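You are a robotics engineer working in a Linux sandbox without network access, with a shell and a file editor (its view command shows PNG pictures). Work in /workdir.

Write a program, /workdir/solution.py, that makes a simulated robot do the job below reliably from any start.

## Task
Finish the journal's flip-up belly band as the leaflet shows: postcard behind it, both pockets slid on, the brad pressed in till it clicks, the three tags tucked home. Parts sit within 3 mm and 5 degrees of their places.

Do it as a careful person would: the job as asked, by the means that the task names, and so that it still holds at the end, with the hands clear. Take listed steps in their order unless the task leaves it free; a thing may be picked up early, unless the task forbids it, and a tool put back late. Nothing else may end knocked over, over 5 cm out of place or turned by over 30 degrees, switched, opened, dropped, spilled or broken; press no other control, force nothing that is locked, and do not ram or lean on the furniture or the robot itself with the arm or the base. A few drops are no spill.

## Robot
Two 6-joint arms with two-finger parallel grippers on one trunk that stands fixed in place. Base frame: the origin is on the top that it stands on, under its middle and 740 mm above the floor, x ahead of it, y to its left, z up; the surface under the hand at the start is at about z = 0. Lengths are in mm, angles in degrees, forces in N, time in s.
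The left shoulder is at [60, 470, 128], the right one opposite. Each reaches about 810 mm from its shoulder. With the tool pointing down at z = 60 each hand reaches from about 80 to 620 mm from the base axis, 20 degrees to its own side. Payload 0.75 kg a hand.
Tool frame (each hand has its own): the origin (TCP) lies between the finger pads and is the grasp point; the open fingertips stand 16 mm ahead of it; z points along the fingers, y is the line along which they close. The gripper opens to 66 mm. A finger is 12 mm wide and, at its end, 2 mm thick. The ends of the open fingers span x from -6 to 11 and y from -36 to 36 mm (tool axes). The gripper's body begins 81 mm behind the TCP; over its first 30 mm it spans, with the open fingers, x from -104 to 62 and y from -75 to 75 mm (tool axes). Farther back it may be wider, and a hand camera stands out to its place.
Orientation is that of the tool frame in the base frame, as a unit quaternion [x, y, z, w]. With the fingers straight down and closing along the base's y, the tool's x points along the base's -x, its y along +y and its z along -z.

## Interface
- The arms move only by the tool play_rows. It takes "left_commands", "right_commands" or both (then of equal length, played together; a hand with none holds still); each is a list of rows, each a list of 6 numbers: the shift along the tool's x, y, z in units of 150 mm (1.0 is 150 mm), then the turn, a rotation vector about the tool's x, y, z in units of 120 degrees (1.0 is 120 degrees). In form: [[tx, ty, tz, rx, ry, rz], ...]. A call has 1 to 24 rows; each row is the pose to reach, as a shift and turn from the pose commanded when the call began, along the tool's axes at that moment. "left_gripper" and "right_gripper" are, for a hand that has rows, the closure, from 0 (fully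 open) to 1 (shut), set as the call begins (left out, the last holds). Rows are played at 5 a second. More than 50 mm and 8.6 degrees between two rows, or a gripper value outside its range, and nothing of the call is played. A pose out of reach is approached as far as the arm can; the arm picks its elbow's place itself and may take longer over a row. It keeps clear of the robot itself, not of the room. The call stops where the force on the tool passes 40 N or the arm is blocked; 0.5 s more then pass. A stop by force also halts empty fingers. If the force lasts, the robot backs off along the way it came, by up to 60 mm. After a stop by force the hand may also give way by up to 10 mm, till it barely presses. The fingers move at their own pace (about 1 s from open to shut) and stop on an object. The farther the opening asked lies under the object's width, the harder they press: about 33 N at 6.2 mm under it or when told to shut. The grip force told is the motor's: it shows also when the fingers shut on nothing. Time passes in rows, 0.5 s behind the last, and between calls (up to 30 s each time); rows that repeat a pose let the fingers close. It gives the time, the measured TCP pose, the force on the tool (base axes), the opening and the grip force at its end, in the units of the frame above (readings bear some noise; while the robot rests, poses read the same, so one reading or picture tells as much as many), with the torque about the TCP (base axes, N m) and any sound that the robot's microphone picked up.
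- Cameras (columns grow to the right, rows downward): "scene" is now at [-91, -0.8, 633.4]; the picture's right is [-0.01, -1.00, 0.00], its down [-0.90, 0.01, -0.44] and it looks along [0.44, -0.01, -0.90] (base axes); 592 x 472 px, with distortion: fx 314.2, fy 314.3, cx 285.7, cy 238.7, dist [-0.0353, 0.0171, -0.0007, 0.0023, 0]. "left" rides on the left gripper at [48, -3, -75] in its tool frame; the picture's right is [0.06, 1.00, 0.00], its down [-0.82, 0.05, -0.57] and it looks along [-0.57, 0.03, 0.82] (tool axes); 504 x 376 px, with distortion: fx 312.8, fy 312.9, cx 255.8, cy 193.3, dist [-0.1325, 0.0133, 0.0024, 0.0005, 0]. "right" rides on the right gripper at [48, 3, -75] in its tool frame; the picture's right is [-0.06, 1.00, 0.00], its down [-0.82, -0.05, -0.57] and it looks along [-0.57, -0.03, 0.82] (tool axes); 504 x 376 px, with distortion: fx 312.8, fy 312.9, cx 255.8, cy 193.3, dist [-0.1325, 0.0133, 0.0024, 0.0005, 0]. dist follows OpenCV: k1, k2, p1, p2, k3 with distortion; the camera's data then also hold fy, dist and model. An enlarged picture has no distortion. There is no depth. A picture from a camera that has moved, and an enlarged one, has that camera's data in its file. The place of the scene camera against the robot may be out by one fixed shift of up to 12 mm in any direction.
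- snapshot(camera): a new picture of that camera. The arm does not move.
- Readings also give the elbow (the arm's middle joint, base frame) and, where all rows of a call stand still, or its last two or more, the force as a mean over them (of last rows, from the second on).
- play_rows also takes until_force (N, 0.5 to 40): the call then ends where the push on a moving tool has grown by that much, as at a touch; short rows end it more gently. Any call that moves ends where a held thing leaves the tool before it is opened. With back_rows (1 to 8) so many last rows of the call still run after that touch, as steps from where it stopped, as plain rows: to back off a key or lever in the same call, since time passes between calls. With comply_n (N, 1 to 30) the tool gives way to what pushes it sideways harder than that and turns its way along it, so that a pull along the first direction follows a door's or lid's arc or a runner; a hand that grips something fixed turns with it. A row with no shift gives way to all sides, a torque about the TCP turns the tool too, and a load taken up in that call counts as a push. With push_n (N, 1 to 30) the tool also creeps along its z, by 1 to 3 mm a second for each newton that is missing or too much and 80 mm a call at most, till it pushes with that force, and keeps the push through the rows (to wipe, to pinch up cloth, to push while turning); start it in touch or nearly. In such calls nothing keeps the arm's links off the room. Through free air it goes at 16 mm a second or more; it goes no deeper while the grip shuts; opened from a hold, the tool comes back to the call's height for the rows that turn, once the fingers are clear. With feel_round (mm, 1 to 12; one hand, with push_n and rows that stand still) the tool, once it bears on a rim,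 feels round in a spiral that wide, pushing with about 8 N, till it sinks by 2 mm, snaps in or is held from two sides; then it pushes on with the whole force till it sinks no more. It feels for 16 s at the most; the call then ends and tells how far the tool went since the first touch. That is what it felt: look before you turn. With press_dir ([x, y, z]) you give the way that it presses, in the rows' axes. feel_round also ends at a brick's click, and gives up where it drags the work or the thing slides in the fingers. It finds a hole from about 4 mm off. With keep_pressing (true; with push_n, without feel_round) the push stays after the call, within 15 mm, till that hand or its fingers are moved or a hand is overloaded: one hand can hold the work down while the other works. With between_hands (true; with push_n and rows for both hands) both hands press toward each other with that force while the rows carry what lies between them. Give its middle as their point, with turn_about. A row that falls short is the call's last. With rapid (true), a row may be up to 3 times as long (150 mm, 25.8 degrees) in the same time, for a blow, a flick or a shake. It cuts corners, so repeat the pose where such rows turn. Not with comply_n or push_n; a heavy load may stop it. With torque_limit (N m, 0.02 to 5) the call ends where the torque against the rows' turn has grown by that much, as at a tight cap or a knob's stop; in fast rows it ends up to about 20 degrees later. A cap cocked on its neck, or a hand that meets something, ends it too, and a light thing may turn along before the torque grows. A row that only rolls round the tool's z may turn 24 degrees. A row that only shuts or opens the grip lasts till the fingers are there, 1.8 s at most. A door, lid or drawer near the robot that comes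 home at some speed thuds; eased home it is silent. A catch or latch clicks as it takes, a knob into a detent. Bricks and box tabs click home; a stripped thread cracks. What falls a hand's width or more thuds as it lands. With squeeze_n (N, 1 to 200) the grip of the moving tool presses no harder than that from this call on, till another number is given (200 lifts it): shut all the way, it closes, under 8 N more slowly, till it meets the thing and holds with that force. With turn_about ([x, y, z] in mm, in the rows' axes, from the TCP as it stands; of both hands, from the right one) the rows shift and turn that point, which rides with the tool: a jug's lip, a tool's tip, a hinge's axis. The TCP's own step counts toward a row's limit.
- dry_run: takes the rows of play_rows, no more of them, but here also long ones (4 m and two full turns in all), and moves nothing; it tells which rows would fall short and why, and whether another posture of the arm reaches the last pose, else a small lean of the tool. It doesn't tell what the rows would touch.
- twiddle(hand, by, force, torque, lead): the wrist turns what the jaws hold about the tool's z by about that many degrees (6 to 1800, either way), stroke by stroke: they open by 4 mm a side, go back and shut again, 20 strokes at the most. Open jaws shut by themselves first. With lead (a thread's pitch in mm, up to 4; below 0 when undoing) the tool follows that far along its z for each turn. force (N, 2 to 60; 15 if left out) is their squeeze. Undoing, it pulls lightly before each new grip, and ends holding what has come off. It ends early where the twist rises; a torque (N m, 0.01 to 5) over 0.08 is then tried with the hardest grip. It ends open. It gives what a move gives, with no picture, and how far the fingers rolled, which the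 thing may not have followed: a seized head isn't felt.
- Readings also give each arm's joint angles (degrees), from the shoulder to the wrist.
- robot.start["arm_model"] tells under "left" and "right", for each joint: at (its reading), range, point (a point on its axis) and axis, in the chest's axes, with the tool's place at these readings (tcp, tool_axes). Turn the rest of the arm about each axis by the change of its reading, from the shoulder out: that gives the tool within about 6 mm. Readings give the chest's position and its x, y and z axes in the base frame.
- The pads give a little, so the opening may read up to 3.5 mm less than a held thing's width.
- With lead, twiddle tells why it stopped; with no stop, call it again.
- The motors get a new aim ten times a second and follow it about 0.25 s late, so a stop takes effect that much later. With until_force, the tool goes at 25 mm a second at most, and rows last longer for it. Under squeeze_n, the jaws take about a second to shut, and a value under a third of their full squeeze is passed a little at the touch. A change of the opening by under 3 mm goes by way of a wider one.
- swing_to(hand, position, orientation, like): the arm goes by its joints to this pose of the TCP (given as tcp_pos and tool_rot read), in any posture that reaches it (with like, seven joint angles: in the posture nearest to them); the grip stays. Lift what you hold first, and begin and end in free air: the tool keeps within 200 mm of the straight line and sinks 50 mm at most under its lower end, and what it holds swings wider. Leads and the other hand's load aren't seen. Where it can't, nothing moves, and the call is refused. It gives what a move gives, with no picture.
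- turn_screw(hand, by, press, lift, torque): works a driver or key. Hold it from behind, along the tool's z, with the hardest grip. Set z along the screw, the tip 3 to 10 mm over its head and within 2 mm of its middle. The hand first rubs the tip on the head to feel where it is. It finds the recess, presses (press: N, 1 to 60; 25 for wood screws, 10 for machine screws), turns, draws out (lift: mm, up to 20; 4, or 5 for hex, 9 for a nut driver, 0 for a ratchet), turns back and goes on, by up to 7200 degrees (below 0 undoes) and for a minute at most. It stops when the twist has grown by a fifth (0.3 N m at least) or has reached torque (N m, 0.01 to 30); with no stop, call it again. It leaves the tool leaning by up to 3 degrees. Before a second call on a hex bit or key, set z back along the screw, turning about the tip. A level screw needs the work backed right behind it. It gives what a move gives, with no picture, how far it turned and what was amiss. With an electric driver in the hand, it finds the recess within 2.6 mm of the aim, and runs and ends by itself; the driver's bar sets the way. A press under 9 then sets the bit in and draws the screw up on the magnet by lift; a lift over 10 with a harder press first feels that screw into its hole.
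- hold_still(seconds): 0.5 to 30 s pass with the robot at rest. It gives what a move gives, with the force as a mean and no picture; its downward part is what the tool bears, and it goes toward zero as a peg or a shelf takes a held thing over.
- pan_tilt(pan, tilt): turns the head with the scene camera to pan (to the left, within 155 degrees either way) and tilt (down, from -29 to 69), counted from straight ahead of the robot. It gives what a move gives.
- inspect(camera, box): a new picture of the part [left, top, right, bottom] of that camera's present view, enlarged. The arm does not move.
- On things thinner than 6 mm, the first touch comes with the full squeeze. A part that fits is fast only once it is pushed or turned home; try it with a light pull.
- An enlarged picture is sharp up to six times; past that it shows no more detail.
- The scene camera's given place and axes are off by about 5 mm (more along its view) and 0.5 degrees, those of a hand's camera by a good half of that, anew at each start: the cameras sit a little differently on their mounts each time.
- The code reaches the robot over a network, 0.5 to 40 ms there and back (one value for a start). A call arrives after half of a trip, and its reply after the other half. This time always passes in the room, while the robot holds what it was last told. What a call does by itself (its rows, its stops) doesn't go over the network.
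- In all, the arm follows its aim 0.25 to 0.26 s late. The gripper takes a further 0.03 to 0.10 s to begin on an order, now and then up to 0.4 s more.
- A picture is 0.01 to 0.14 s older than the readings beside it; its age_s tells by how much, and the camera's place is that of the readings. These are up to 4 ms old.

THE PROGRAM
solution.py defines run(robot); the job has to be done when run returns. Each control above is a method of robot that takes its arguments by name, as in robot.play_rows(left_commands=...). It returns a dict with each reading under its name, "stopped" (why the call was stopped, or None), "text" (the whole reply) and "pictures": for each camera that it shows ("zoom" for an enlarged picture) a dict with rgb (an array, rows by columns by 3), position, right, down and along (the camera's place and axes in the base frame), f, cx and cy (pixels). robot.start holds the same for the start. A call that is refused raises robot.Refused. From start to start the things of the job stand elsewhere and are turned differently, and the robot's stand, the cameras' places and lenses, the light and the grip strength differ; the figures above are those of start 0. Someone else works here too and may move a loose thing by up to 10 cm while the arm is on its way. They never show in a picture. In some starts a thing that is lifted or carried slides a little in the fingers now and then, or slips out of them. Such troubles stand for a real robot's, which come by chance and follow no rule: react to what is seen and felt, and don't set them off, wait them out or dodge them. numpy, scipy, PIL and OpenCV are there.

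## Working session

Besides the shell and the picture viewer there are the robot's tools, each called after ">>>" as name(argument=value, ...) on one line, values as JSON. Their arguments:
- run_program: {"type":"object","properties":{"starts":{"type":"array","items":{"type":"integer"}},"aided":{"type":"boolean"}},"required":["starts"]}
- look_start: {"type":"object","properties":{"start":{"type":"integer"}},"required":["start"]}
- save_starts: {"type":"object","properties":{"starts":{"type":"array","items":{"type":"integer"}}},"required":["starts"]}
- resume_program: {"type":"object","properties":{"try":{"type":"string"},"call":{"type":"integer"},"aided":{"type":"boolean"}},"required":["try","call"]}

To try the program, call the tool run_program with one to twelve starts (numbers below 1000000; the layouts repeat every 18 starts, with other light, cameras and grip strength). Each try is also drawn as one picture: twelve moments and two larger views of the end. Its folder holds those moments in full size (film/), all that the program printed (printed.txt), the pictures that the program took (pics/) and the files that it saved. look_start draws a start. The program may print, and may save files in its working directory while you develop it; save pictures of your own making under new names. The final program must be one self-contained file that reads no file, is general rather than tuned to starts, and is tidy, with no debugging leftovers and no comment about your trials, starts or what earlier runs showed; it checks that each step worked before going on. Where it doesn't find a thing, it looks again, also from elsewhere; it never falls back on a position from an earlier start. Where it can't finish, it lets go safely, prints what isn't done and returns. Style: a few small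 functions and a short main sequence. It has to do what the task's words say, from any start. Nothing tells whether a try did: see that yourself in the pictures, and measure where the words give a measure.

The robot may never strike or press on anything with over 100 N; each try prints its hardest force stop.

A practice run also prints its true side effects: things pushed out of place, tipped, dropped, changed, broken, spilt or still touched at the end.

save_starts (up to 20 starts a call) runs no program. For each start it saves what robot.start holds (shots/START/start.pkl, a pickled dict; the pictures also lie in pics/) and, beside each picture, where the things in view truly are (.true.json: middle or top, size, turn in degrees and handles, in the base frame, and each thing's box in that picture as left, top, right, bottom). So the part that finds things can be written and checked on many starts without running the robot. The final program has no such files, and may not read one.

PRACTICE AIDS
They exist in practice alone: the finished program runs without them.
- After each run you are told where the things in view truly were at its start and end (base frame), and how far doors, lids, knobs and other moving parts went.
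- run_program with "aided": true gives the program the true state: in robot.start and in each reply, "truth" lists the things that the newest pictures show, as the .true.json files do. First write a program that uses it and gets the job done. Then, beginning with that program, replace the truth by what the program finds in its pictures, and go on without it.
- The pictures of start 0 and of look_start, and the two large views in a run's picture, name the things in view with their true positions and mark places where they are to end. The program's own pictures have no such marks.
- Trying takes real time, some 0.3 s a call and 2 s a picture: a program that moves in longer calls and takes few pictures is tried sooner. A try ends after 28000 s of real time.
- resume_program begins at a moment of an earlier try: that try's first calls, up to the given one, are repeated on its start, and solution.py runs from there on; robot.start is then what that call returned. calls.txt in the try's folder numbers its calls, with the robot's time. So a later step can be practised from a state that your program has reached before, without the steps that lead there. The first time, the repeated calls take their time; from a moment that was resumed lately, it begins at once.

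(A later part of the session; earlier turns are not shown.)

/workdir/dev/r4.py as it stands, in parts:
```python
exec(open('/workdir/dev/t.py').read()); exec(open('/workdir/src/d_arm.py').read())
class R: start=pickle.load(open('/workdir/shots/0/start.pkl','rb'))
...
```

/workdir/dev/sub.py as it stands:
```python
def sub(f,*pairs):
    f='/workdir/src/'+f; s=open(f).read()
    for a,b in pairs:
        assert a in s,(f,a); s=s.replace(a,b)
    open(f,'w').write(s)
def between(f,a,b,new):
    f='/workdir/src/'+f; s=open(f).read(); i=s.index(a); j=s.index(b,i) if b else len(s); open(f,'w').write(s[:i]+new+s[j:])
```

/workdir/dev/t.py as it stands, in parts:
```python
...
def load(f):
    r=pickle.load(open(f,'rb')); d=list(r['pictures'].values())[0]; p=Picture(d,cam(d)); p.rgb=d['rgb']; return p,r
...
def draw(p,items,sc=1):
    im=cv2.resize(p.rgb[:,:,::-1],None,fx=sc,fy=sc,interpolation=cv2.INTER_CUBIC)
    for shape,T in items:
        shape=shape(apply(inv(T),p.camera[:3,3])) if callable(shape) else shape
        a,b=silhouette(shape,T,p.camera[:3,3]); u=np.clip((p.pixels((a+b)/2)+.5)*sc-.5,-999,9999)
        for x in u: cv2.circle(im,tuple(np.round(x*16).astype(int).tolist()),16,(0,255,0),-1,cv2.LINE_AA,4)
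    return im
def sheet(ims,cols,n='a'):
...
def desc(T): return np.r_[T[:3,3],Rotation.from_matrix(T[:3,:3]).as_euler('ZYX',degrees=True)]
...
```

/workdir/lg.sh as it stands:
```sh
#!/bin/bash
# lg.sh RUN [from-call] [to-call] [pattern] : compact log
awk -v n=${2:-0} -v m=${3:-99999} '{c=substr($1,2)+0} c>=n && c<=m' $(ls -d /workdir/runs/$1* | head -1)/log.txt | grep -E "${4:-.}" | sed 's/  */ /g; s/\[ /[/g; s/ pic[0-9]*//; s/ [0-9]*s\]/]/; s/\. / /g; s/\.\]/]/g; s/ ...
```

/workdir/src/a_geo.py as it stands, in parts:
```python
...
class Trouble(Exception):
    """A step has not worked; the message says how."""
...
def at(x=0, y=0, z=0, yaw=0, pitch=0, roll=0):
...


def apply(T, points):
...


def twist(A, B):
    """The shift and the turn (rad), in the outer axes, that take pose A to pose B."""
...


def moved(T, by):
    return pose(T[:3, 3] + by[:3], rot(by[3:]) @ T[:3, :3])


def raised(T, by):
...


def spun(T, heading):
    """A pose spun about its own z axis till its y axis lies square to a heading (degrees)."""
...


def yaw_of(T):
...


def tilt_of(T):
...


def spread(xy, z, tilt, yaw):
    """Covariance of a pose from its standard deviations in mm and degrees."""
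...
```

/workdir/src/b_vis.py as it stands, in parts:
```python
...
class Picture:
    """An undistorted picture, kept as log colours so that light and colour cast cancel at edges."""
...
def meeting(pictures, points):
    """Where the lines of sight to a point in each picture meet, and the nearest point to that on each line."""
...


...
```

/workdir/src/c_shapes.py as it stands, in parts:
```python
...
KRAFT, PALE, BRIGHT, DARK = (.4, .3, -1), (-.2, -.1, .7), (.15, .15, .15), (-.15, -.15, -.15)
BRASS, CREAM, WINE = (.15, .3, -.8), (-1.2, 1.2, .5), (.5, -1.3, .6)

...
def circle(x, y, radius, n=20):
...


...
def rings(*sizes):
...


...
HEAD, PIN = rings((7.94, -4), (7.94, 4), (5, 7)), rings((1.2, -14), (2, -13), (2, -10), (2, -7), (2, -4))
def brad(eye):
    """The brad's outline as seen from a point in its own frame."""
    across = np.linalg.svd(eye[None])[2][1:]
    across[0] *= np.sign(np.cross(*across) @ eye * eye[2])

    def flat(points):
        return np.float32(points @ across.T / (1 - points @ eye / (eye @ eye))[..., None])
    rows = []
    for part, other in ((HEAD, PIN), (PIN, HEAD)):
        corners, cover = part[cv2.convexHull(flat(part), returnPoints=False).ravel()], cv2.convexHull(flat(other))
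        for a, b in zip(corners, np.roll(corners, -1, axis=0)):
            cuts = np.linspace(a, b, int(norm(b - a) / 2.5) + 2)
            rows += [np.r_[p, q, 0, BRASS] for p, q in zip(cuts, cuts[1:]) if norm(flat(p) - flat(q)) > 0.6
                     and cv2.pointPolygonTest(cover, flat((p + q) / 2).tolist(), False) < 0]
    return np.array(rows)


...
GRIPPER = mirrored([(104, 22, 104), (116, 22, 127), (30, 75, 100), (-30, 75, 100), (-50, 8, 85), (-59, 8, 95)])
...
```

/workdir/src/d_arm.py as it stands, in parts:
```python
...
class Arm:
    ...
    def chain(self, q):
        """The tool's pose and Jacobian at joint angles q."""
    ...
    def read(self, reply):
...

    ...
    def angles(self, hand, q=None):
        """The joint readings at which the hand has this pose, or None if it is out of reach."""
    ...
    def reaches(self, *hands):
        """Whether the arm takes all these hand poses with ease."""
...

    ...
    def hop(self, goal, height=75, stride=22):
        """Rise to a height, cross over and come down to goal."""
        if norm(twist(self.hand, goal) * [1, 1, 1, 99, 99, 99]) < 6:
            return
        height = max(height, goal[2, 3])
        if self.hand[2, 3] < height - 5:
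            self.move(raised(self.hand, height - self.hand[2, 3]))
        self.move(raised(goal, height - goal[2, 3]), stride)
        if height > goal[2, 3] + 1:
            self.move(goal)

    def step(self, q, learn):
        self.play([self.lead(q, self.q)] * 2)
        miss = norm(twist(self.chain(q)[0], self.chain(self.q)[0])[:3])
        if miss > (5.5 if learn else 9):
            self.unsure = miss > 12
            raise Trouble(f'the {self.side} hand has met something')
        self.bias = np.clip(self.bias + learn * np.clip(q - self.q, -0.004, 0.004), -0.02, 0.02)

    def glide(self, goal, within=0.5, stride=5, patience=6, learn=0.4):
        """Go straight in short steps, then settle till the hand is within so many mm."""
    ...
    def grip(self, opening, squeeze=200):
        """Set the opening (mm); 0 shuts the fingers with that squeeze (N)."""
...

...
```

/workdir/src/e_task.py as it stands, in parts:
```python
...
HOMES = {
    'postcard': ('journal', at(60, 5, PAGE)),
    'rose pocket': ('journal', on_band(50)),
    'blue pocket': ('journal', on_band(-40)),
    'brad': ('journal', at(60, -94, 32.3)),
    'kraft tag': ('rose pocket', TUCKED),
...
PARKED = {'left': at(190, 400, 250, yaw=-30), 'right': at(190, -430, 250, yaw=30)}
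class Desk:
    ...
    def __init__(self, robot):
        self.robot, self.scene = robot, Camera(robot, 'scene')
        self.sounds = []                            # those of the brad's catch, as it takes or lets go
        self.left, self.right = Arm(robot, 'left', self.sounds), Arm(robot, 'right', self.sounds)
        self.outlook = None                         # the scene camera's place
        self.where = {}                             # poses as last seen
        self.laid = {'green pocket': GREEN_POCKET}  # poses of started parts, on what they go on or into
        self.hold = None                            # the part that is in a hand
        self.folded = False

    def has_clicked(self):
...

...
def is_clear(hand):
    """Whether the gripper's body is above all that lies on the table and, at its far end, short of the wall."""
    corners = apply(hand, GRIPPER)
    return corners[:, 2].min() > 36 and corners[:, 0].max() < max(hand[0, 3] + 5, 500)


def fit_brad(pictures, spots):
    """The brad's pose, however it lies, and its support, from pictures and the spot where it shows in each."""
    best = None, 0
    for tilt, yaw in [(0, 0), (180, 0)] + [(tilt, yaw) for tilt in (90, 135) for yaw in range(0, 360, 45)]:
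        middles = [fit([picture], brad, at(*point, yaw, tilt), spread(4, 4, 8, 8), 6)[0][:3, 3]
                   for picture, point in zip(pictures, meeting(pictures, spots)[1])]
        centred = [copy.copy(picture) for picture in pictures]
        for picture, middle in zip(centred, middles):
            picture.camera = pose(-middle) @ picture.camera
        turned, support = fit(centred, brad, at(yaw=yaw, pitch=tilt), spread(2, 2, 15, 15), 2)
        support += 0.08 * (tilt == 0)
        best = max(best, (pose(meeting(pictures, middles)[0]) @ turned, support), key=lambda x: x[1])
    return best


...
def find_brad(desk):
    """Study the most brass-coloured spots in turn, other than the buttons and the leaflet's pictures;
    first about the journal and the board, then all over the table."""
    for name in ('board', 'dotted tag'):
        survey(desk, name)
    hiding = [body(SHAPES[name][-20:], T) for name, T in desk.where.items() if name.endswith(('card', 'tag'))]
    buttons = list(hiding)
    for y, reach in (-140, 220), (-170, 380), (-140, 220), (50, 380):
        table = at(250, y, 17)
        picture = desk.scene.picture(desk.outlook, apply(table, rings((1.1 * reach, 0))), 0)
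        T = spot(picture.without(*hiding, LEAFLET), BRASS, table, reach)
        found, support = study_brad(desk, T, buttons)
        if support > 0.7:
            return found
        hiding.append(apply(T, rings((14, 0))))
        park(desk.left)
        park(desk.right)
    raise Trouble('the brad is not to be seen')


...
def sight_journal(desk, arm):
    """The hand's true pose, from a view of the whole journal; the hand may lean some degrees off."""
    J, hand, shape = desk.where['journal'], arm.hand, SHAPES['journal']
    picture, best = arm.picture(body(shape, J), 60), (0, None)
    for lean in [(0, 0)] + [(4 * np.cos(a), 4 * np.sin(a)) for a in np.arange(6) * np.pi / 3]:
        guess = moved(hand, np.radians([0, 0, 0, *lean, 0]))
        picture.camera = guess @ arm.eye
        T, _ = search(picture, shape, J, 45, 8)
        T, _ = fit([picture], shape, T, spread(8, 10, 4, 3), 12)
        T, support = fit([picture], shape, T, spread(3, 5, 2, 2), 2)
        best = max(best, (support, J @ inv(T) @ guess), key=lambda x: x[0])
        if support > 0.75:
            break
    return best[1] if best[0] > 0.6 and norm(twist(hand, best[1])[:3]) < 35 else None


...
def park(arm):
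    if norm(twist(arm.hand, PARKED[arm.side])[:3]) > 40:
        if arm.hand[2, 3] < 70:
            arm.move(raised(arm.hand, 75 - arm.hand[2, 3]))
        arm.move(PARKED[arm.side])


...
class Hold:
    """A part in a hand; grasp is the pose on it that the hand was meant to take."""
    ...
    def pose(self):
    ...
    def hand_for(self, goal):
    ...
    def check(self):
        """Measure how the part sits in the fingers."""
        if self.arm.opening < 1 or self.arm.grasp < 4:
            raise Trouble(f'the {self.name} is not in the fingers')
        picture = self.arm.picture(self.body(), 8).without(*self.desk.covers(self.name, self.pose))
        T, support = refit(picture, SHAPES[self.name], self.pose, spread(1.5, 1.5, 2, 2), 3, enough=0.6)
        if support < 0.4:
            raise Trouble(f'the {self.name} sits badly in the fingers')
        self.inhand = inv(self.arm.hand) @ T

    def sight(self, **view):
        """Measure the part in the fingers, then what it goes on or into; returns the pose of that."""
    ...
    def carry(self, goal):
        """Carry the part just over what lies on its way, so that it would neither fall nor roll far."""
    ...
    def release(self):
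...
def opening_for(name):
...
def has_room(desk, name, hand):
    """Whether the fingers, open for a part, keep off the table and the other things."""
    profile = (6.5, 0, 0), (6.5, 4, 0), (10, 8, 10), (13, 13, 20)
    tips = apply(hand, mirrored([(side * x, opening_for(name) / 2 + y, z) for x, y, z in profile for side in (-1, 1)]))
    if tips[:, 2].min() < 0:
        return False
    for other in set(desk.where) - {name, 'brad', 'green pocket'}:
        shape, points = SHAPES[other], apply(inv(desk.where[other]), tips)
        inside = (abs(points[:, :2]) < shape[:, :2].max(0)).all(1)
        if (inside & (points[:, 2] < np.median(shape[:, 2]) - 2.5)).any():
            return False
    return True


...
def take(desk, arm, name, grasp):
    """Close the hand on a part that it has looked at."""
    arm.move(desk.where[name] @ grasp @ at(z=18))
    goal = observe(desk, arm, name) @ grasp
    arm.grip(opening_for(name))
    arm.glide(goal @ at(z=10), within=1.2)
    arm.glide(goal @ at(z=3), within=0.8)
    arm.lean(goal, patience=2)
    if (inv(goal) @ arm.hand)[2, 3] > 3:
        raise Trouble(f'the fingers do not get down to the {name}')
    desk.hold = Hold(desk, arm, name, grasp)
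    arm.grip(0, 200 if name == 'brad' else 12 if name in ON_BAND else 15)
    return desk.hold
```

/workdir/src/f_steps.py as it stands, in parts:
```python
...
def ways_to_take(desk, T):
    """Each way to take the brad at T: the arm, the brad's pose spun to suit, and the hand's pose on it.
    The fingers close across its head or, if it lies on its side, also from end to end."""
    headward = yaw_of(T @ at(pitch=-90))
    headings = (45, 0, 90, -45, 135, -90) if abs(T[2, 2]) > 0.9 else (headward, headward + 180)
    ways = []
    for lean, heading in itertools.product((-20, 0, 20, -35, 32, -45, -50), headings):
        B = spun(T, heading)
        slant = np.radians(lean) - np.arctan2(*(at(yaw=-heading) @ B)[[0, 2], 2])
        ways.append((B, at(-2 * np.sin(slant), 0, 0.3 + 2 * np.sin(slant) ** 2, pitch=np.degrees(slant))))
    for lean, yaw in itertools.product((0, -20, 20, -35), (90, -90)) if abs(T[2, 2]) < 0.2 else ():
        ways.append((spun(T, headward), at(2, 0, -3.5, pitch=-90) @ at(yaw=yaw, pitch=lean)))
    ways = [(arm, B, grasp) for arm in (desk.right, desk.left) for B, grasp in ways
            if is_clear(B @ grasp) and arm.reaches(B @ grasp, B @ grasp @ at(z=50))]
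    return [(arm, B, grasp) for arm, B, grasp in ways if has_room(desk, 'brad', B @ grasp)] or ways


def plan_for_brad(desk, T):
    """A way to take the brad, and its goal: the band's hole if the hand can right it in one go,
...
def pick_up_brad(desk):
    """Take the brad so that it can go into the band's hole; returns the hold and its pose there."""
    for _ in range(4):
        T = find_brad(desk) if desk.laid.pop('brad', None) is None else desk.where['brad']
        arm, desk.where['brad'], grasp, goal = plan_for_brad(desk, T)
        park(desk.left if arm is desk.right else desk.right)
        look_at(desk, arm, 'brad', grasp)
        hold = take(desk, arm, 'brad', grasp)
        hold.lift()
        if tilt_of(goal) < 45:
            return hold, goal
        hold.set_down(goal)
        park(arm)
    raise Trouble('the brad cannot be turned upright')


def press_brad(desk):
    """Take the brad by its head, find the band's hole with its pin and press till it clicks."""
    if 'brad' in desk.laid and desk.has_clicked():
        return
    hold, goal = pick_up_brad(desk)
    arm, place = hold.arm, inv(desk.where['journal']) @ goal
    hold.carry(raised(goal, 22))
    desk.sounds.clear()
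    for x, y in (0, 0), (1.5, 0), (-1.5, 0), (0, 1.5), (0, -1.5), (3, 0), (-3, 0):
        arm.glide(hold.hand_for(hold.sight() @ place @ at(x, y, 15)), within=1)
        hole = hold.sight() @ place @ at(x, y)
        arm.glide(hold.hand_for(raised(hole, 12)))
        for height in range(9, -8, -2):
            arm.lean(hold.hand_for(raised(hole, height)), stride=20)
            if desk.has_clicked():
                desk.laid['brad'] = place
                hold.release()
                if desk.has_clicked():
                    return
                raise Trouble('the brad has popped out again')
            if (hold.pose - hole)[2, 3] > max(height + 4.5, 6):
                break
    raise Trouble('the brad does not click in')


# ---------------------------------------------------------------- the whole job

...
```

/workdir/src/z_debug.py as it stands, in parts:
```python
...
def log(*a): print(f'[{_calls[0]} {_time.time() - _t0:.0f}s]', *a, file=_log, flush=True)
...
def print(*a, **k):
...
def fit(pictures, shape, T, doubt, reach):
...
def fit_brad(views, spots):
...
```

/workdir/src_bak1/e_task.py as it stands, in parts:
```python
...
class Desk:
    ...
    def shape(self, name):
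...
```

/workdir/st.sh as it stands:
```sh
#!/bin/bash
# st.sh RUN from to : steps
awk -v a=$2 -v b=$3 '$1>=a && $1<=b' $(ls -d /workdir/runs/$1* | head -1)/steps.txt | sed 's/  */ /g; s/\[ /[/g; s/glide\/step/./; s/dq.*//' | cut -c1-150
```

```bash
cd /workdir; cat > dev/ld.py <<'E'
exec(open('/workdir/dev/t.py').read())
for f in ('d_arm','e_task','f_steps'): exec(open(f'/workdir/src/{f}.py').read())
def _built(o, memo):
    if isinstance(o, tuple) and o and isinstance(o[0], str) and o[0].startswith('#'):
        if o[0] == '#robot': return None
        if o[0] == '#ref': return memo[o[1]]
        x = memo[o[2]] = object.__new__(globals()[o[1]])
        for k, v in o[3].items(): setattr(x, k, _built(v, memo))
        return x
    return o
def state(run,label): return _built(pickle.load(open(glob.glob(f'/workdir/runs/{run}*')[0]+f'/state_{label}.pkl','rb'))[1],{})
def views(f):
    d=pickle.load(open(f,'rb')); ps=[]
    for x in d['pics']:
        p=Picture(x,x['camera']); p.rgb=x['rgb']; m=np.unpackbits(x['mask'])[:p.log.size//3].reshape(p.log.shape[:2])>0; p.log[m]=np.nan; ps.append(p)
    return ps,d['spots']
E
python - <<'E'
exec(open('/workdir/dev/ld.py').read())
d=state('048','brad'); T=at(160.6,-169.7,20.6,-45,92); a=d.right
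print(np.degrees(a.range).round(), np.degrees(a.offset).round(1))
for lean in (-35,-45,-50):
    B=spun(T,135); slant=np.radians(lean)-np.arctan2(*(at(yaw=-135)@B)[[0,2],2]); g=at(-2*np.sin(slant),0,.3+2*np.sin(slant)**2,pitch=np.degrees(slant)); h=B@g
    q=a.angles(h); print(lean,desc(h).round(),is_clear(h),apply(h,GRIPPER)[:,2].min().round(),has_room(d,'brad',h),None if q is None else np.degrees(q).round(),a.reaches(h@at(z=50)))
    for yaw in (135,45,90,180,0):
        H=d.where['journal']@HOMES['brad'][1]@at(yaw=yaw)@g; q=a.angles(H); print('    ',desc(H).round(),is_clear(H),None if q is None else np.degrees(q).round())
ims=[]
for n in (246,305,526):
    ps,sp=views(f'runs/048_start1/views{n}.pkl'); T,s=fit_brad(ps,sp); ims+=[draw(p,[(brad,T)],.8) for p in ps]
for n in (297,328,540):
    ps,sp=views(f'runs/047_start7/views{n}.pkl'); T,s=fit_brad(ps,sp); ims+=[draw(p,[(brad,T)],.8) for p in ps]
sheet(ims,4)
E
```

```text
[[-175.  175.]
 [-104.   70.]
 [   2.  178.]
 [-175.  175.]
 [-105.  126.]
 [-175.  175.]] [ 1.1  0.1  0.  -3.2  0.2  2.6]
-35 [ 162. -171.   19.  135.  -35.    0.] True 60.0 True [  46.    4.  134.   50.   51. -124.] True
     [146.  14.  34.  43.  57.   0.] False None
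     [146.  17.  34. -47.  57.  -0.] False [ 57.  29. 107.  77.  57.  51.]
     [145.  15.  34.  -2.  57.  -0.] False [59. 51. 63. 52. 98. 52.]
     [147.  14.  34.  88.  57.   0.] False None
     [147.  17.  34. -92.  57.  -0.] False [ 73.  16. 130. 154.  25.  16.]
-45 [ 162. -171.   19.  135.  -45.    0.] True 44.0 True [  40.    8.  135.   60.   57. -137.] True
     [146.  14.  33.  43.  47.   0.] False None
     [146.  16.  33. -47.  47.  -0.] False [ 60.  26. 104.  65.  52.  64.]
     [145.  15.  33.  -2.  47.  -0.] False [61. 46. 66. 44. 92. 54.]
     [147.  14.  33.  88.  47.   0.] False None
     [147.  17.  33. -92.  47.  -0.] False [ 74.  14. 124. 119.  11.  53.]
-50 [ 161. -171.   19.  135.  -50.   -0.] False 35.0 True [  38.   11.  135.   64.   61. -143.] True
     [146.  14.  33.  43.  42.   0.] True None
     [146.  16.  33. -47.  42.  -0.] True [ 62.  25. 103.  58.  51.  72.]
     [145.  15.  33.  -2.  42.  -0.] True [62. 44. 68. 41. 89. 55.]
     [147.  14.  33.  88.  42.   0.] True None
     [147.  17.  33. -92.  42.  -0.] True [ 74.  14. 121.  70.   9. 102.]
```

View /workdir/pics/a.png

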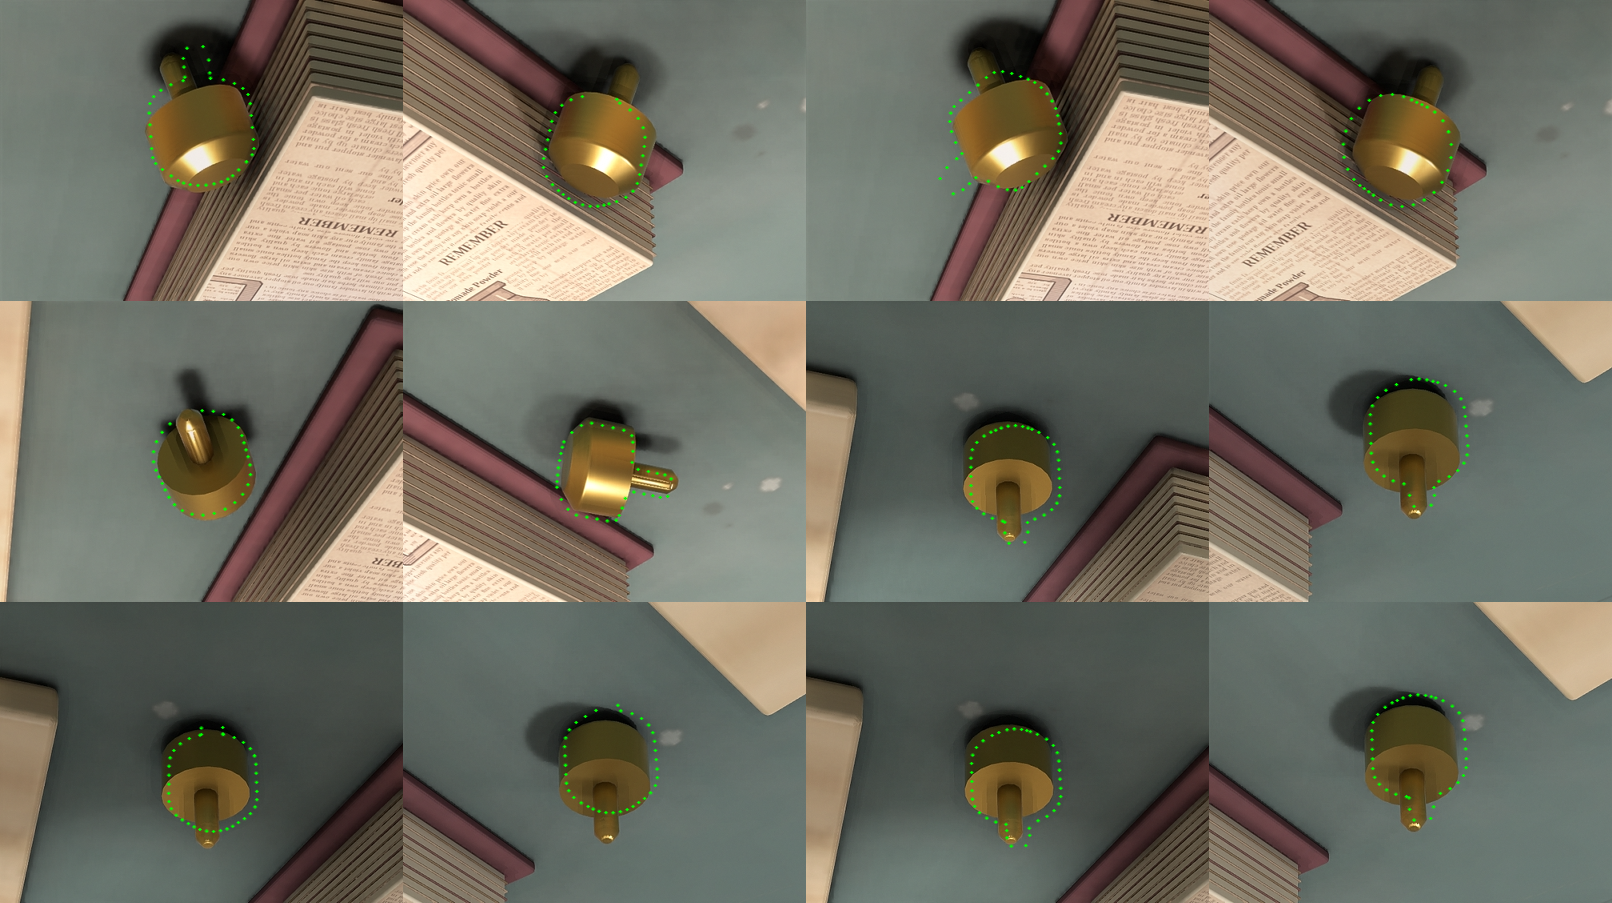

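```bash
cd /workdir; ./st.sh 047 303 309; ./lg.sh 047 546 1100 'BRAD|PLAN|PRINT|NOTE' | head -40; ./lg.sh 047 280 290 'journal'
```

```text
304 r take/grip at [133.6 -59.3 23.3 44.8 35.2 -0.7] w 28.0 g 0 F [0.9 1.1 2. ]
305 r . at [132.8 -59.6 22.3 44.6 35.4 -0.9] w 28.0 g 0 F [-0.9 -2.8 1.1] err [-0.6 1.4 1.9] 
306 r . at [132.3 -60.8 20.4 44.6 35.6 -1. ] w 28.0 g 0 F [0.5 3.1 6.8] err [-0.9 2. 2.9] 
307 r . at [132.2 -61.7 20.1 44.3 35.9 -1.3] w 27.7 g 0 F [0.4 2. 5.5] err [-0.7 2.9 5.4] 
308 r clear_hands/grip at [137.5 -65. 20.9 44.3 36.3 -1.4] w 65.0 g 0 F [4.5 -1.9 12.6]
309 r clear_hands/grip at [137.6 -65.1 20.9 44.3 36.3 -1.4] w 65.2 g 0 F [3.3 -1.4 11.7]
[547] PRINT the brad is not where it was
[566] BRAD 2 sup 0.92 (array([129.5, -69 , 7.2]), 2, -132)
[566] PLAN right take [130 -69 8 45 -20 0] put [147 27 34 38 -19 -0] tilt 0
[729] PRINT the brad does not click in
[759] BRAD 2 sup 0.91 (array([129.1, -69.3, 7.4]), 179, -1)
[759] PLAN right take [128 -70 6 44 32 -1] put [168 -171 22 -45 -47 0] tilt 100
[770] PRINT the right hand has met something
[799] BRAD 2 sup 0.96 (array([128.9, -69.2, 7.3]), 179, 6)
[799] PLAN right take [128 -70 6 45 32 -1] put [168 -171 22 -45 -47 0] tilt 100
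[845] BRAD 2 sup 0.86 (array([165 , -172.3, 23.8]), 91, -43)
[845] PLAN right take [166 -173 23 137 -50 0] put [146 38 35 -54 41 0] tilt 0
[1008] PRINT the right hand has met something
[1026] PRINT END fern 0.1,-1.0,0,-1; rose -; blue -; brass -; kraft -; striped -; dotted - calls 1026
[282] fit0 look_for journal sup 0.91 at [251.6 68 1.6 -95.5 0.1 0.3] d [-4.9 0.6 1.6 0 -0.3 0.2]
```

```bash
cd /workdir; ./lg.sh 047 845 1100 'BRAD|PLAN|PRINT|NOTE|rel|true brass|check|observe brad' | head -50; ./st.sh 047 880 905
```

```text
[845] BRAD 2 sup 0.86 (array([165 , -172.3, 23.8]), 91, -43)
[845] PLAN right take [166 -173 23 137 -50 0] put [146 38 35 -54 41 0] tilt 0
[849] fit121 observe brad sup 0.97 at [164 -168.3 24 -35.4 -87.6 172.8] d [-0.9 4 0.2 0.6 1.1 0.1]
[851] fit122 observe brad sup 0.88 at [164.4 -169.3 24 -37.2 -87.6 174.3] d [0.4 -1 -0.1 0.1 0 -0.2]
[870] true brass brad [166.0, -174.0, 46.0] -133.0 92 [36.0, 57.0]
[870] fit123 check brad sup 0.81 at [162.5 -166.8 46.5 120.1 -88.7 16.1] d [-2.4 2.4 -0.8 -2.5 -2.6 -0.7]
[875] true brass brad [151.0, 29.0, 56.0] 51.0 4 [45.0, 67.0]
[875] fit124 check brad sup 0.75 at [147.1 35.7 56.7 -54.6 -0.7 -0.9] d [-0 0.4 0.6 -1 1.1 -0 ]
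[876] rel brad [0.3 2.4 24.2 45.6 -1.1 -2.4] press_brad
[880] true brass brad [150.0, 29.0, 47.0] 51.0 5 [36.0, 59.0]
[880] fit126 check brad sup 0.88 at [145.8 35.7 46.2 -55 2.3 2.3] d [-0.1 -0.1 -1.4 2.3 0.7 0.1]
[881] rel brad [0.9 0.7 14.3 45.2 1.8 1 ] press_brad
[895] true brass brad [149.0, 31.0, 30.0] 50.0 6 [18.0, 41.0]
[895] fit128 check brad sup 0.88 at [145.1 37.8 28.8 -55.2 1.8 1.5] d [-0.1 -0.1 0.2 0.7 0.5 0 ]
[896] true brass brad [149.0, 32.0, 29.0] 49.0 6 [18.0, 41.0]
[896] rel brad [-1.6 -0.9 -3.1 44.9 1.3 -0.1] press_brad
[901] true brass brad [151.0, 28.0, 48.0] 49.0 7 [36.0, 59.0]
[901] fit130 check brad sup 1.00 at [146.4 34.2 47.3 -55.2 1.7 0.9] d [-0.1 0 0.4 0.2 1.4 0 ]
[902] rel brad [-0.8 0.4 15.8 44.4 1.1 -0.6] press_brad
[919] true brass brad [150.0, 27.0, 30.0] 51.0 8 [18.0, 42.0]
[919] fit132 check brad sup 0.98 at [146.1 32.6 29.7 -54.2 1.2 1.7] d [0.1 -0.3 0.4 0.3 0.3 0 ]
[920] rel brad [-1.6 -1 -2 44.9 0.7 0 ] press_brad
[926] true brass brad [150.0, 25.0, 47.0] 51.0 9 [35.0, 59.0]
[926] fit134 check brad sup 0.94 at [146.3 31.4 47 -54.2 0.9 2.3] d [0.1 0 0.1 0.7 -0.3 0 ]
[927] rel brad [-1 -0.6 15.3 44.7 0.4 0.8] press_brad
[941] true brass brad [150.0, 27.0, 29.0] 51.0 8 [18.0, 41.0]
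[941] fit136 check brad sup 0.93 at [146.3 32.7 29.4 -54 1.2 1.2] d [0 -0.1 0.1 0 0.2 0 ]
[942] rel brad [-2.1 -1.2 -2.3 44.9 0.8 -0.4] press_brad
[948] true brass brad [151.0, 25.0, 46.0] 52.0 9 [34.0, 58.0]
[948] fit138 check brad sup 0.97 at [147.2 30.5 46.2 -53.7 0.7 2.5] d [0 0 0.2 0.8 -0.6 0 ]
[949] rel brad [-0.9 -0.3 14.3 44.9 0.1 1.2] press_brad
[965] true brass brad [152.0, 25.0, 29.0] 52.0 8 [18.0, 41.0]
[965] fit140 check brad sup 0.99 at [148.7 31 29.8 -53.6 1.1 1 ] d [0 -0.1 0.1 -0.2 0.4 0 ]
[966] rel brad [-2 -0.8 -1.6 45 0.6 -0.8] press_brad
[972] true brass brad [153.0, 22.0, 46.0] 52.0 9 [34.0, 58.0]
[972] fit142 check brad sup 1.00 at [148.8 27.5 46.7 -53.7 0.6 2.3] d [0.1 0 0.2 0.5 -0.2 0 ]
[973] rel brad [-0.9 -0.4 15 44.3 0.2 0.7] press_brad
[988] true brass brad [152.0, 21.0, 29.0] 52.0 8 [18.0, 41.0]
[988] fit144 check brad sup 1.00 at [148.6 26.9 30.3 -53.1 1 1 ] d [-0 -0.2 0.4 -0.3 0.7 0 ]
[989] rel brad [-1 -0.6 0.1 44.9 0.5 -1.2] press_brad
[994] true brass brad [153.0, 18.0, 44.0] 52.0 9 [32.0, 56.0]
[994] fit146 check brad sup 1.00 at [149.5 23.3 45.6 -53 1.3 1.2] d [0 -0.1 0.5 0 1.2 0 ]
[995] rel brad [0.1 0.9 16.9 44.5 0.3 -1.2] press_brad
[1008] PRINT the right hand has met something
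[1009] true brass brad [154.0, 17.0, 30.0] 53.0 9 [17.0, 42.0]
[1009] fit148 check brad sup 1.00 at [150.9 22.7 31.2 -52.5 2.3 2.2] d [-0.1 -0.1 0.1 0 0.9 0 ]
[1015] true brass brad [168.0, -175.0, 35.0] -131.0 101 [23.0, 46.0]
[1015] fit149 check brad sup 0.93 at [164.7 -168.2 34.9 -35.6 -87.6 171.8] d [-1.3 1.1 -0.2 -0.2 -0.2 -0.5]
[1026] PRINT END fern 0.1,-1.0,0,-1; rose -; blue -; brass -; kraft -; striped -; dotted - calls 1026
882 r . at [146.3 36. 50. -52.6 36.5 4.4] w 14.3 g 28 F [-1.5 -3.6 -0.5] err [0.7 -0.1 -0.2] 
883 r . at [145.9 35.7 48.5 -52.6 35.8 3.7] w 14.3 g 27 F [-1.8 -3.1 0.2] err [0.5 -1. -0.6] 
884 r . at [145.7 38.1 50. -53. 35.7 3.7] w 14.2 g 27 F [-0.9 -3.1 0.5] err [0.2 1.4 0.9] 
885 r . at [145.1 36.5 48.9 -52.9 35.6 3.6] w 14.3 g 27 F [2. 3.2 -1. ] err [-0.4 -0.2 -0.1] 
886 r . at [146.5 35.7 45.4 -52.9 35.7 3.7] w 14.2 g 27 F [0.2 0.3 1.5] err [1. -1. -0.7] 
887 r . at [145.8 36.4 43.7 -52.9 36. 3.6] w 14.2 g 27 F [-0.9 -0.4 1.5] err [0.3 -0.4 -0.4] 
888 r . at [145.1 36.9 42.5 -53. 36. 3.6] w 14.3 g 27 F [1.2 0.7 1.5] err [-0.4 0.2 0.5] 
889 r . at [145. 37.3 41.8 -52.7 36.3 3.8] w 14.3 g 27 F [1.1 2.1 2.9] err [-0.5 0.6 1.8] 
890 r . at [145.1 37.5 41.6 -52.8 36.4 3.8] w 14.3 g 26 F [-0.6 0.7 3.2] err [-0.4 0.7 3.6] 
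891 r . at [145.1 37.1 39.1 -52.7 36.4 4. ] w 14.2 g 26 F [1.4 3.9 1.3] err [-0.4 0.3 3. ] 
892 r . at [145.1 36.3 36. -52.8 36.1 3.7] w 14.2 g 27 F [-2.1 -0.2 1.4] err [-0.4 -0.4 2. ] 
893 r . at [145.1 37. 34.1 -52.9 36. 3.6] w 14.2 g 27 F [-3.5 -1.7 3.1] err [-0.3 0.3 2.1] 
894 r . at [145.2 37.5 33.7 -52.9 36.3 3.8] w 14.2 g 27 F [-0.1 0.7 7.7] err [-0.3 0.8 3.7] 
897 r . at [144.6 36.9 34.5 -52.9 35.6 3.7] w 14.3 g 27 F [-0.1 2.5 -3. ] err [-0.8 0.1 -3.7] 
898 r . at [145.3 36.3 42.5 -52.8 35.8 3.9] w 14.3 g 27 F [-0.1 2.4 -2. ] err [-0.4 0.4 -0.2] 
899 r . at [146.3 34.4 47.1 -52.8 35.2 4. ] w 14.3 g 27 F [-0.7 2.4 -2.9] err [0.3 -0.6 -0.1] 
900 r . at [146.4 34. 51.8 -52.7 35.1 4.2] w 14.3 g 27 F [0.3 2.8 -2.6] err [0.2 -0.2 -0. ] 
903 r . at [146.2 32.8 48. -51.9 34.1 4.6] w 14.3 g 27 F [0.4 1.8 1.9] err [-0.8 0.3 0.1] 
904 r . at [146.1 32. 46. -51.7 33.9 4.9] w 14.3 g 27 F [1.1 6.7 -1.6] err [-0.9 -0.5 -1.9] 
905 r . at [146.2 31.8 46.3 -51.6 33.8 4.9] w 14.3 g 27 F [-0.5 1.1 -1.4] err [-0.8 -0.7 -1.6] 
```

```bash
cd /workdir; cat > dev/b3.py <<'E'
exec(open('/workdir/dev/ld.py').read())
import multiprocessing as mp
def mkbrad(pinstep,key):
    def brad(eye):
        across = np.linalg.svd(eye[None])[2][1:]
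        across[0] *= np.sign(np.cross(*across) @ eye * eye[2])
        def flat(points): return np.float32(points @ across.T / (1 - points @ eye / (eye @ eye))[..., None])
        rows = []
        for part, other, step in ((HEAD, PIN, 2.5), (PIN, HEAD, pinstep)):
            corners, cover = part[cv2.convexHull(flat(part), returnPoints=False).ravel()], cv2.convexHull(flat(other))
            for a, b in zip(corners, np.roll(corners, -1, axis=0)):
                cuts = np.linspace(a, b, int(norm(b - a) / step) + 2)
                rows += [np.r_[p, q, 0, key] for p, q in zip(cuts, cuts[1:]) if norm(flat(p) - flat(q)) > 0.6 and cv2.pointPolygonTest(cover, flat((p + q) / 2).tolist(), False) < 0]
        return np.array(rows)
    return brad
def job(a):
    f,ps,key=a; brad=mkbrad(ps,key); pictures,spots=views(f); R=[]
    for tilt, yaw in [(0, 0), (180, 0)] + [(tilt, yaw) for tilt in (30, 90, 135) for yaw in range(0, 360, 45)]:
        middles = [fit([picture], brad, at(*point, yaw, tilt), spread(4, 4, 8, 8), 6)[0][:3, 3] for picture, point in zip(pictures, meeting(pictures, spots)[1])]
        centred = [copy.copy(picture) for picture in pictures]
        for picture, middle in zip(centred, middles): picture.camera = pose(-middle) @ picture.camera
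        turned, support = fit(centred, brad, at(yaw=yaw, pitch=tilt), spread(2, 2, 15, 15), 2)
        R.append((support,tilt,tilt_of(turned),yaw_of(turned@at(pitch=-90))))
    up=R[0]; R.sort(reverse=True); o=[r for r in R if abs(r[2]-R[0][2])>25][0]
    return f"{R[0][0]:.2f}@{R[0][2]:3.0f}/{R[0][3]:4.0f} ({o[0]:.2f}@{o[2]:3.0f}) up {up[0]:.2f}"
if __name__=='__main__':
    F=sys.argv[1:]; V=[(2.5,BRASS),(1.2,BRASS),(1.2,(.4,.5,-1)),(1.2,(.1,.7,-.9))]
    with mp.Pool(8) as P: out=P.map(job,[(f,*v) for f in F for v in V])
    for i,f in enumerate(F): print(f.split('/')[-2][:3],f.split('views')[1][:-4],' | '.join(out[i*len(V):(i+1)*len(V)]))
E
nproc; time OMP_NUM_THREADS=1 python dev/b3.py runs/047*/views*.pkl runs/048*/views{246,260,274,305,364,423,482,526,580,627}.pkl 2>&1 | tail -30; ls runs/048*/ | grep views | tr '\n' ' '
```

```text
2
multiprocessing.pool.RemoteTraceback: 
"""
Traceback (most recent call last):
  File "/workdir/dev/b3.py", line 17, in job
    f,ps,key=a; brad=mkbrad(ps,key); pictures,spots=views(f); R=[]
                                                    ~~~~~^^^
  File "<string>", line 13, in views
FileNotFoundError: [Errno 2] No such file or directory: 'runs/048*/views260.pkl'
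"""

The above exception was the direct cause of the following exception:

Traceback (most recent call last):
  File "/workdir/dev/b3.py", line 28, in <module>
    with mp.Pool(8) as P: out=P.map(job,[(f,*v) for f in F for v in V])
                              ~~~~~^^^^^^^^^^^^^^^^^^^^^^^^^^^^^^^^^^^^
FileNotFoundError: [Errno 2] No such file or directory: 'runs/048*/views260.pkl'
views246.pkl views259.pkl views272.pkl views285.pkl views305.pkl views318.pkl views331.pkl views344.pkl views364.pkl views377.pkl views390.pkl views403.pkl views423.pkl views436.pkl views449.pkl views462.pkl views482.pkl views526.pkl views580.pkl views627.pkl views677.pkl 
real	2m34.764s
user	4m43.984s
sys	0m1.854s
```

```bash
cd /workdir; sed -i 's/mp.Pool(8)/mp.Pool(2)/' dev/b3.py; time OMP_NUM_THREADS=1 python dev/b3.py runs/047*/views*.pkl runs/048*/views{246,259,272,285,305,482,526,580}.pkl 2>&1 | tail -30
```

```text
047 297 0.89@179/  35 (0.81@  3) up 0.80 | 0.92@178/  -2 (0.80@  2) up 0.80 | 0.95@179/  -7 (0.79@  1) up 0.79 | 0.91@179/ -10 (0.74@  2) up 0.74
047 328 0.87@179/  20 (0.82@  2) up 0.82 | 0.85@179/   1 (0.78@  2) up 0.78 | 0.95@180/  15 (0.77@  1) up 0.77 | 0.93@180/  13 (0.73@  2) up 0.72
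047 540 0.95@179/ -16 (0.72@  4) up 0.72 | 0.90@179/  -7 (0.77@  3) up 0.77 | 0.91@179/ -35 (0.76@  2) up 0.75 | 0.97@179/ -17 (0.77@  4) up 0.72
047 566 0.92@179/  -7 (0.84@  2) up 0.84 | 0.95@179/   3 (0.76@  1) up 0.76 | 0.94@179/ -24 (0.72@  1) up 0.70 | 0.95@180/ -27 (0.74@  2) up 0.73
047 759 0.91@179/  -1 (0.80@  1) up 0.80 | 0.94@179/  -6 (0.77@  4) up 0.76 | 0.96@179/   4 (0.79@  3) up 0.78 | 0.95@180/  19 (0.78@  1) up 0.78
047 799 0.96@179/   6 (0.84@  2) up 0.83 | 0.98@179/  -6 (0.83@  1) up 0.83 | 0.94@179/  -3 (0.82@  2) up 0.77 | 0.94@179/ -10 (0.79@  3) up 0.77
047 845 0.86@ 91/ -43 (0.61@  9) up 0.61 | 0.84@ 91/ -42 (0.56@ 21) up 0.54 | 0.85@ 91/ -43 (0.58@128) up 0.56 | 0.84@ 91/ -43 (0.60@  7) up 0.60
048 246 0.89@ 23/  75 (0.61@139) up 0.53 | 0.93@ 23/  73 (0.64@139) up 0.56 | 0.99@ 23/  73 (0.63@139) up 0.65 | 0.93@ 23/  73 (0.61@139) up 0.54
048 259 0.34@130/  54 (0.33@ 85) up 0.27 | 0.34@ 86/  84 (0.32@139) up 0.24 | 0.34@ 94/ 178 (0.34@126) up 0.22 | 0.32@ 94/ 178 (0.28@127) up 0.15
048 272 0.40@136/ -90 (0.31@ 87) up 0.24 | 0.39@ 87/-180 (0.32@  9) up 0.32 | 0.34@ 20/ -13 (0.32@137) up 0.22 | 0.27@134/ -88 (0.25@ 32) up 0.15
048 285 0.42@ 28/ -78 (0.41@143) up 0.30 | 0.43@ 27/ -80 (0.42@ 86) up 0.35 | 0.49@144/ 100 (0.42@ 96) up 0.29 | 0.42@ 28/ -91 (0.37@ 83) up 0.30
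048 305 0.90@ 23/  74 (0.64@138) up 0.53 | 0.92@ 22/  73 (0.61@139) up 0.62 | 0.97@ 23/  73 (0.64@138) up 0.56 | 0.97@ 22/  74 (0.65@ 75) up 0.58
048 482 0.93@ 23/  73 (0.60@103) up 0.67 | 0.93@ 23/  73 (0.56@138) up 0.58 | 0.97@ 23/  74 (0.64@140) up 0.61 | 0.99@ 22/  73 (0.64@142) up 0.64
048 526 0.88@ 92/  28 (0.58@ 18) up 0.57 | 0.66@ 89/  31 (0.61@  8) up 0.61 | 1.00@ 92/  29 (0.60@ 17) up 0.50 | 0.93@ 92/  29 (0.55@ 30) up 0.51
048 580 0.86@ 92/ -46 (0.65@  8) up 0.65 | 0.90@ 92/ -46 (0.60@ 26) up 0.60 | 0.95@ 92/ -45 (0.67@  6) up 0.67 | 0.95@ 93/ -45 (0.62@ 18) up 0.61
real	2m46.595s
user	4m52.818s
sys	0m0.520s
```

```bash
cd /workdir; cat > /tmp/e.py <<'E'
exec(open('/workdir/dev/sub.py').read())
sub('c_shapes.py',("(.15, .3, -.8)","(.3, .45, -.95)"),("for part, other in ((HEAD, PIN), (PIN, HEAD)):","for part, other, step in ((HEAD, PIN, 2.5), (PIN, HEAD, 1.2)):"),("int(norm(b - a) / 2.5) + 2","int(norm(b - a) / step) + 2"))
sub('e_task.py',("for tilt in (90, 135) for yaw","for tilt in (30, 90, 135) for yaw"),
("        support += 0.08 * (tilt == 0)\n","        support += 0.08 * (tilt == 0)  # upright, its pin may be out of sight in a hole\n"),
("corners[:, 2].min() > 36","corners[:, 2].min() > 31"),
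('''    first about the journal and the board, then all over the table."""''','''    first where it was last, then about the journal and the board, then all over the table."""'''),
('''    buttons = list(hiding)
    for y, reach in (-140, 220), (-170, 380), (-140, 220), (50, 380):
        table = at(250, y, 17)
        picture = desk.scene.picture(desk.outlook, apply(table, rings((1.1 * reach, 0))), 0)
''','''    buttons, areas = list(hiding), [(250, -140, 220), (250, -170, 380), (250, -140, 220), (250, 50, 380)]
    if 'brad' in desk.where:
        areas.insert(0, (*desk.where.pop('brad')[:2, 3], 15))
    for x, y, reach in areas:
        table = at(x, y, 17)
        picture = desk.scene.picture(desk.outlook, apply(table, rings((1.1 * reach, 0))), 0)
'''),
("        self.hold = None                            # the part that is in a hand\n","        self.hold = None                            # the part that is in a hand\n        self.blocked = []                           # hand poses that the fingers did not get down to\n"),
('''    profile = (6.5, 0, 0), (6.5, 4, 0), (10, 8, 10), (13, 13, 20)
''','''    profile = (6.5, 0, 0), (6.5, 4, 0), (10, 8, 10), (13, 13, 20), (16, 17, 32)
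'''),
('''    if tips[:, 2].min() < 0:
''','''    if tips[:, 2].min() < 0 or any(distance(hand, other, 40) < 10 for other in desk.blocked):
'''),
("(abs(points[:, :2]) < shape[:, :2].max(0)).all(1)","(abs(points[:, :2]) < shape[:, :2].max(0) + 3).all(1)"),
('''    arm.grip(opening_for(name))
    arm.glide(goal @ at(z=10), within=1.2)''','''    arm.grip(opening_for(name))
    desk.blocked.append(goal)
    arm.glide(goal @ at(z=10), within=1.2)'''),
('''    desk.hold = Hold(desk, arm, name, grasp)
''','''    desk.blocked.pop()
    desk.hold = Hold(desk, arm, name, grasp)
'''),
("norm(twist(arm.hand, PARKED[arm.side])[:3]) > 40","distance(arm.hand, PARKED[arm.side]) > 40"),
("norm(twist(hand, best[1])[:3]) < 35","distance(hand, best[1]) < 35"),
('''        if self.arm.opening < 1 or self.arm.grasp < 4:
''','''        if self.arm.opening < 1 or self.arm.grasp < 4:
'''))
sub('a_geo.py',("def moved(T, by):",'''def distance(A, B, radius=0):
    """How far apart two poses are, a turn counting by its arc at this radius."""
    return norm(twist(A, B) * np.repeat([1, radius], 3))


def moved(T, by):'''))
sub('d_arm.py',("norm(twist(self.hand, goal) * [1, 1, 1, 99, 99, 99]) < 6","distance(self.hand, goal, 100) < 6"),
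("norm(twist(self.chain(q)[0], self.chain(self.q)[0])[:3])","distance(self.chain(q)[0], self.chain(self.q)[0])"))
sub('f_steps.py',("(-20, 0, 20, -35, 32, -45, -50)","(-20, 0, 20, -35, 32, -45, -48, -51)"),
("        T = find_brad(desk) if desk.laid.pop('brad', None) is None else desk.where['brad']\n        arm, desk.where['brad'], grasp, goal = plan_for_brad(desk, T)\n","        arm, desk.where['brad'], grasp, goal = plan_for_brad(desk, find_brad(desk))\n"))
between('f_steps.py','def press_brad(','# ---------------------------------------------------------------- the whole','''def feel_for_hole(hold, place):
    """Lower the brad at a place on the journal, and press if its pin goes in; returns whether it did."""
    arm = hold.arm
    arm.glide(hold.hand_for(hold.sight() @ place @ at(z=15)), within=1)
    hole = hold.sight() @ place
    arm.glide(hold.hand_for(raised(hole, 12)))
    for height in range(9, -10, -2):
        arm.lean(hold.hand_for(raised(hole, height)), stride=20)
        above = (hold.pose - hole)[2, 3]
        if hold.desk.has_clicked() or above > max(height + (4.5 if above > 6 else 6.5), -5):
            return hold.desk.has_clicked() or above < 6
    return True


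def press_brad(desk):
    """Take the brad by its head, find the band's hole with its pin and press till it clicks."""
    if desk.laid.pop('brad', None) is None or not desk.has_clicked():
        hold, goal = pick_up_brad(desk)
        place = inv(desk.where['journal']) @ goal
        hold.carry(raised(goal, 22))
        desk.sounds.clear()
        if not any(feel_for_hole(hold, place @ at(*off)) for off in [(0, 0), *circle(0, 0, 1.3, 4), (3, 0), (-3, 0)]):
            raise Trouble("the brad does not find the band's hole")
        hold.release()
    if not desk.has_clicked():
        raise Trouble('the brad has not clicked in')
    desk.laid['brad'] = HOMES['brad'][1]


''')
E
python /tmp/e.py; sed -i "s/^V={.*/V={'c5e7':mk(5,7,15)}/" dev/b2.py; python dev/b2.py; for r in 041_start0 041_start1 041_start5 041_start9; do n=$(grep -m1 "snap" runs/$r/log.txt | sed 's/\[\([0-9]*\) .*/\1/'); ./st.sh $r $((n-4)) $((n+2)) | cut -c1-120; grep -c "rel brad" runs/$r/log.txt; done
```

```text
1 270 0.49/0.21(128,12)
3 294 0.35/0.17(166,13)
7 322 0.52/0.19(270,-50)
7 271 0.50/0.18(270,-50)
1 223 0.49/0.21(128,12)
16 169 0.43/0.16(252,-48)
1 174 0.53/0.21(128,12)
3 186 0.40/0.17(166,13)
3 244 0.38/0.17(166,13)
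7 213 0.53/0.18(270,-50)
16 228 0.47/0.17(246,-47)
c5e7
403 r . at [172.7 48. 40. 34.3 -21.8 -2.5] w 14.2 g 33 F [0.1 3. 2.7] err [0.4 0.8 1.2] 
404 r . at [172.9 47.9 38.7 34.4 -21.8 -2.6] w 14.2 g 33 F [-0.5 1. 1.8] err [0.6 0.7 1.9] 
405 r . at [172.7 47.9 35.7 34.4 -21.8 -2.5] w 14.2 g 33 F [-0.2 2.1 2.5] err [0.5 0.7 0.9] 
406 r . at [173. 48.3 33.4 34.4 -21.7 -2.7] w 14.2 g 33 F [0.2 -4.5 0.9] err [0.7 1.1 0.7] 
407 r . at [173.2 48.7 32.8 34.4 -21.8 -2.6] w 14.2 g 33 F [1.1 1.5 1.9] err [0.9 1.5 2. ] 
408 r . at [173.5 48.6 32. 34.3 -21.9 -2.6] w 14.2 g 33 F [-0.2 0.9 9.1] err [1.2 1.4 2.3] 
409 r . at [173.6 48.3 32.1 34.2 -21.7 -2.6] w 14.2 g 32 F [-0.1 -2. -1.8] err [0.1 -0.3 0. ] 
2
345 r . at [151.9 17.9 37.3 42.9 -20.2 1. ] w 14.4 g 33 F [0.8 0.8 1.5] err [0.2 -0.1 -0.5] 
346 r . at [151.9 17.7 36.2 42.8 -20.1 1. ] w 14.4 g 33 F [0.2 -1.6 1.9] err [0.2 -0.4 0.3] 
347 r . at [151.9 18.3 34.2 42.7 -20.2 1.2] w 14.4 g 33 F [1. 0.8 2. ] err [0.2 0.2 0.3] 
348 r . at [151.8 18.1 33.2 42.8 -20.2 1.1] w 14.4 g 33 F [-0.5 -0.7 3.5] err [0.1 0. 1.3] 
349 r . at [152.1 18.6 32.3 42.8 -20.3 1.2] w 14.4 g 33 F [-2.2 -3.6 15.8] err [0.4 0.5 2.4] 
350 r . at [152. 18.6 32.3 42.7 -20.3 1.3] w 14.4 g 33 F [-0.2 -3.7 11.2] err [0.4 0.5 3.4] 
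351 r . at [152.2 18.6 32.4 42.6 -20.3 1.3] w 14.4 g 32 F [0.6 -0.5 -1.4] err [0.1 0. 0.1] 
2
545 r . at [151.1 28.1 37. 36. -23.5 -1.7] w 14.0 g 32 F [-0.5 0.1 1.4] err [-0.6 0.2 0. ] 
546 r . at [151. 28.1 35.4 36. -23.4 -1.6] w 14.0 g 32 F [-0.2 0.9 2.1] err [-0.8 0.3 0.3] 
547 r . at [151.2 28.1 34. 36. -23.4 -1.7] w 14.0 g 32 F [-1.1 -0.8 3.4] err [-0.6 0.2 1. ] 
548 r . at [151.2 27.8 32.2 36. -23.5 -1.7] w 14.0 g 32 F [-0.7 0. 3.2] err [-0.5 -0.1 1.2] 
549 r . at [151.3 27.4 31.4 36. -23.5 -1.7] w 14.0 g 32 F [-2.8 -3. 10. ] err [-0.4 -0.5 2.3] 
550 r . at [151.3 27.6 31.3 36.1 -23.6 -1.8] w 13.9 g 32 F [-1.8 -3.9 11.8] err [-0.4 -0.3 3.2] 
551 r . at [151.3 27.4 31.3 36.1 -23.6 -1.8] w 14.0 g 32 F [-0.3 3. -0.6] err [-0. -0.1 0.1] 
4
357 r . at [148.6 7.1 38.5 37.8 -23. -0.7] w 14.5 g 27 F [0.5 -0.4 2.8] err [-0.2 0.1 0.3] 
358 r . at [148.9 7.2 36.8 37.8 -23.1 -0.7] w 14.5 g 27 F [1. 1.5 1.8] err [0.1 0.2 0.6] 
359 r . at [148.9 7.2 35.4 37.9 -23.1 -0.7] w 14.5 g 27 F [1.2 0.1 1.4] err [0.1 0.2 1.2] 
360 r . at [149.3 7.6 33.8 37.7 -23.2 -0.6] w 14.5 g 27 F [2. 0.3 2.7] err [0.5 0.5 1.5] 
361 r . at [149.8 7.9 32.5 37.8 -23.4 -0.7] w 14.5 g 26 F [1.6 2.1 5. ] err [1. 0.9 2.3] 
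362 r . at [149.9 8. 32.5 37.9 -23.4 -0.8] w 14.5 g 27 F [0.2 0.4 7.5] err [1.1 1. 3.3] 
363 r . at [149.8 8. 32.5 37.8 -23.4 -0.7] w 14.5 g 27 F [2. 0.2 -2.6] err [-0. -0. -0.] 
2
```

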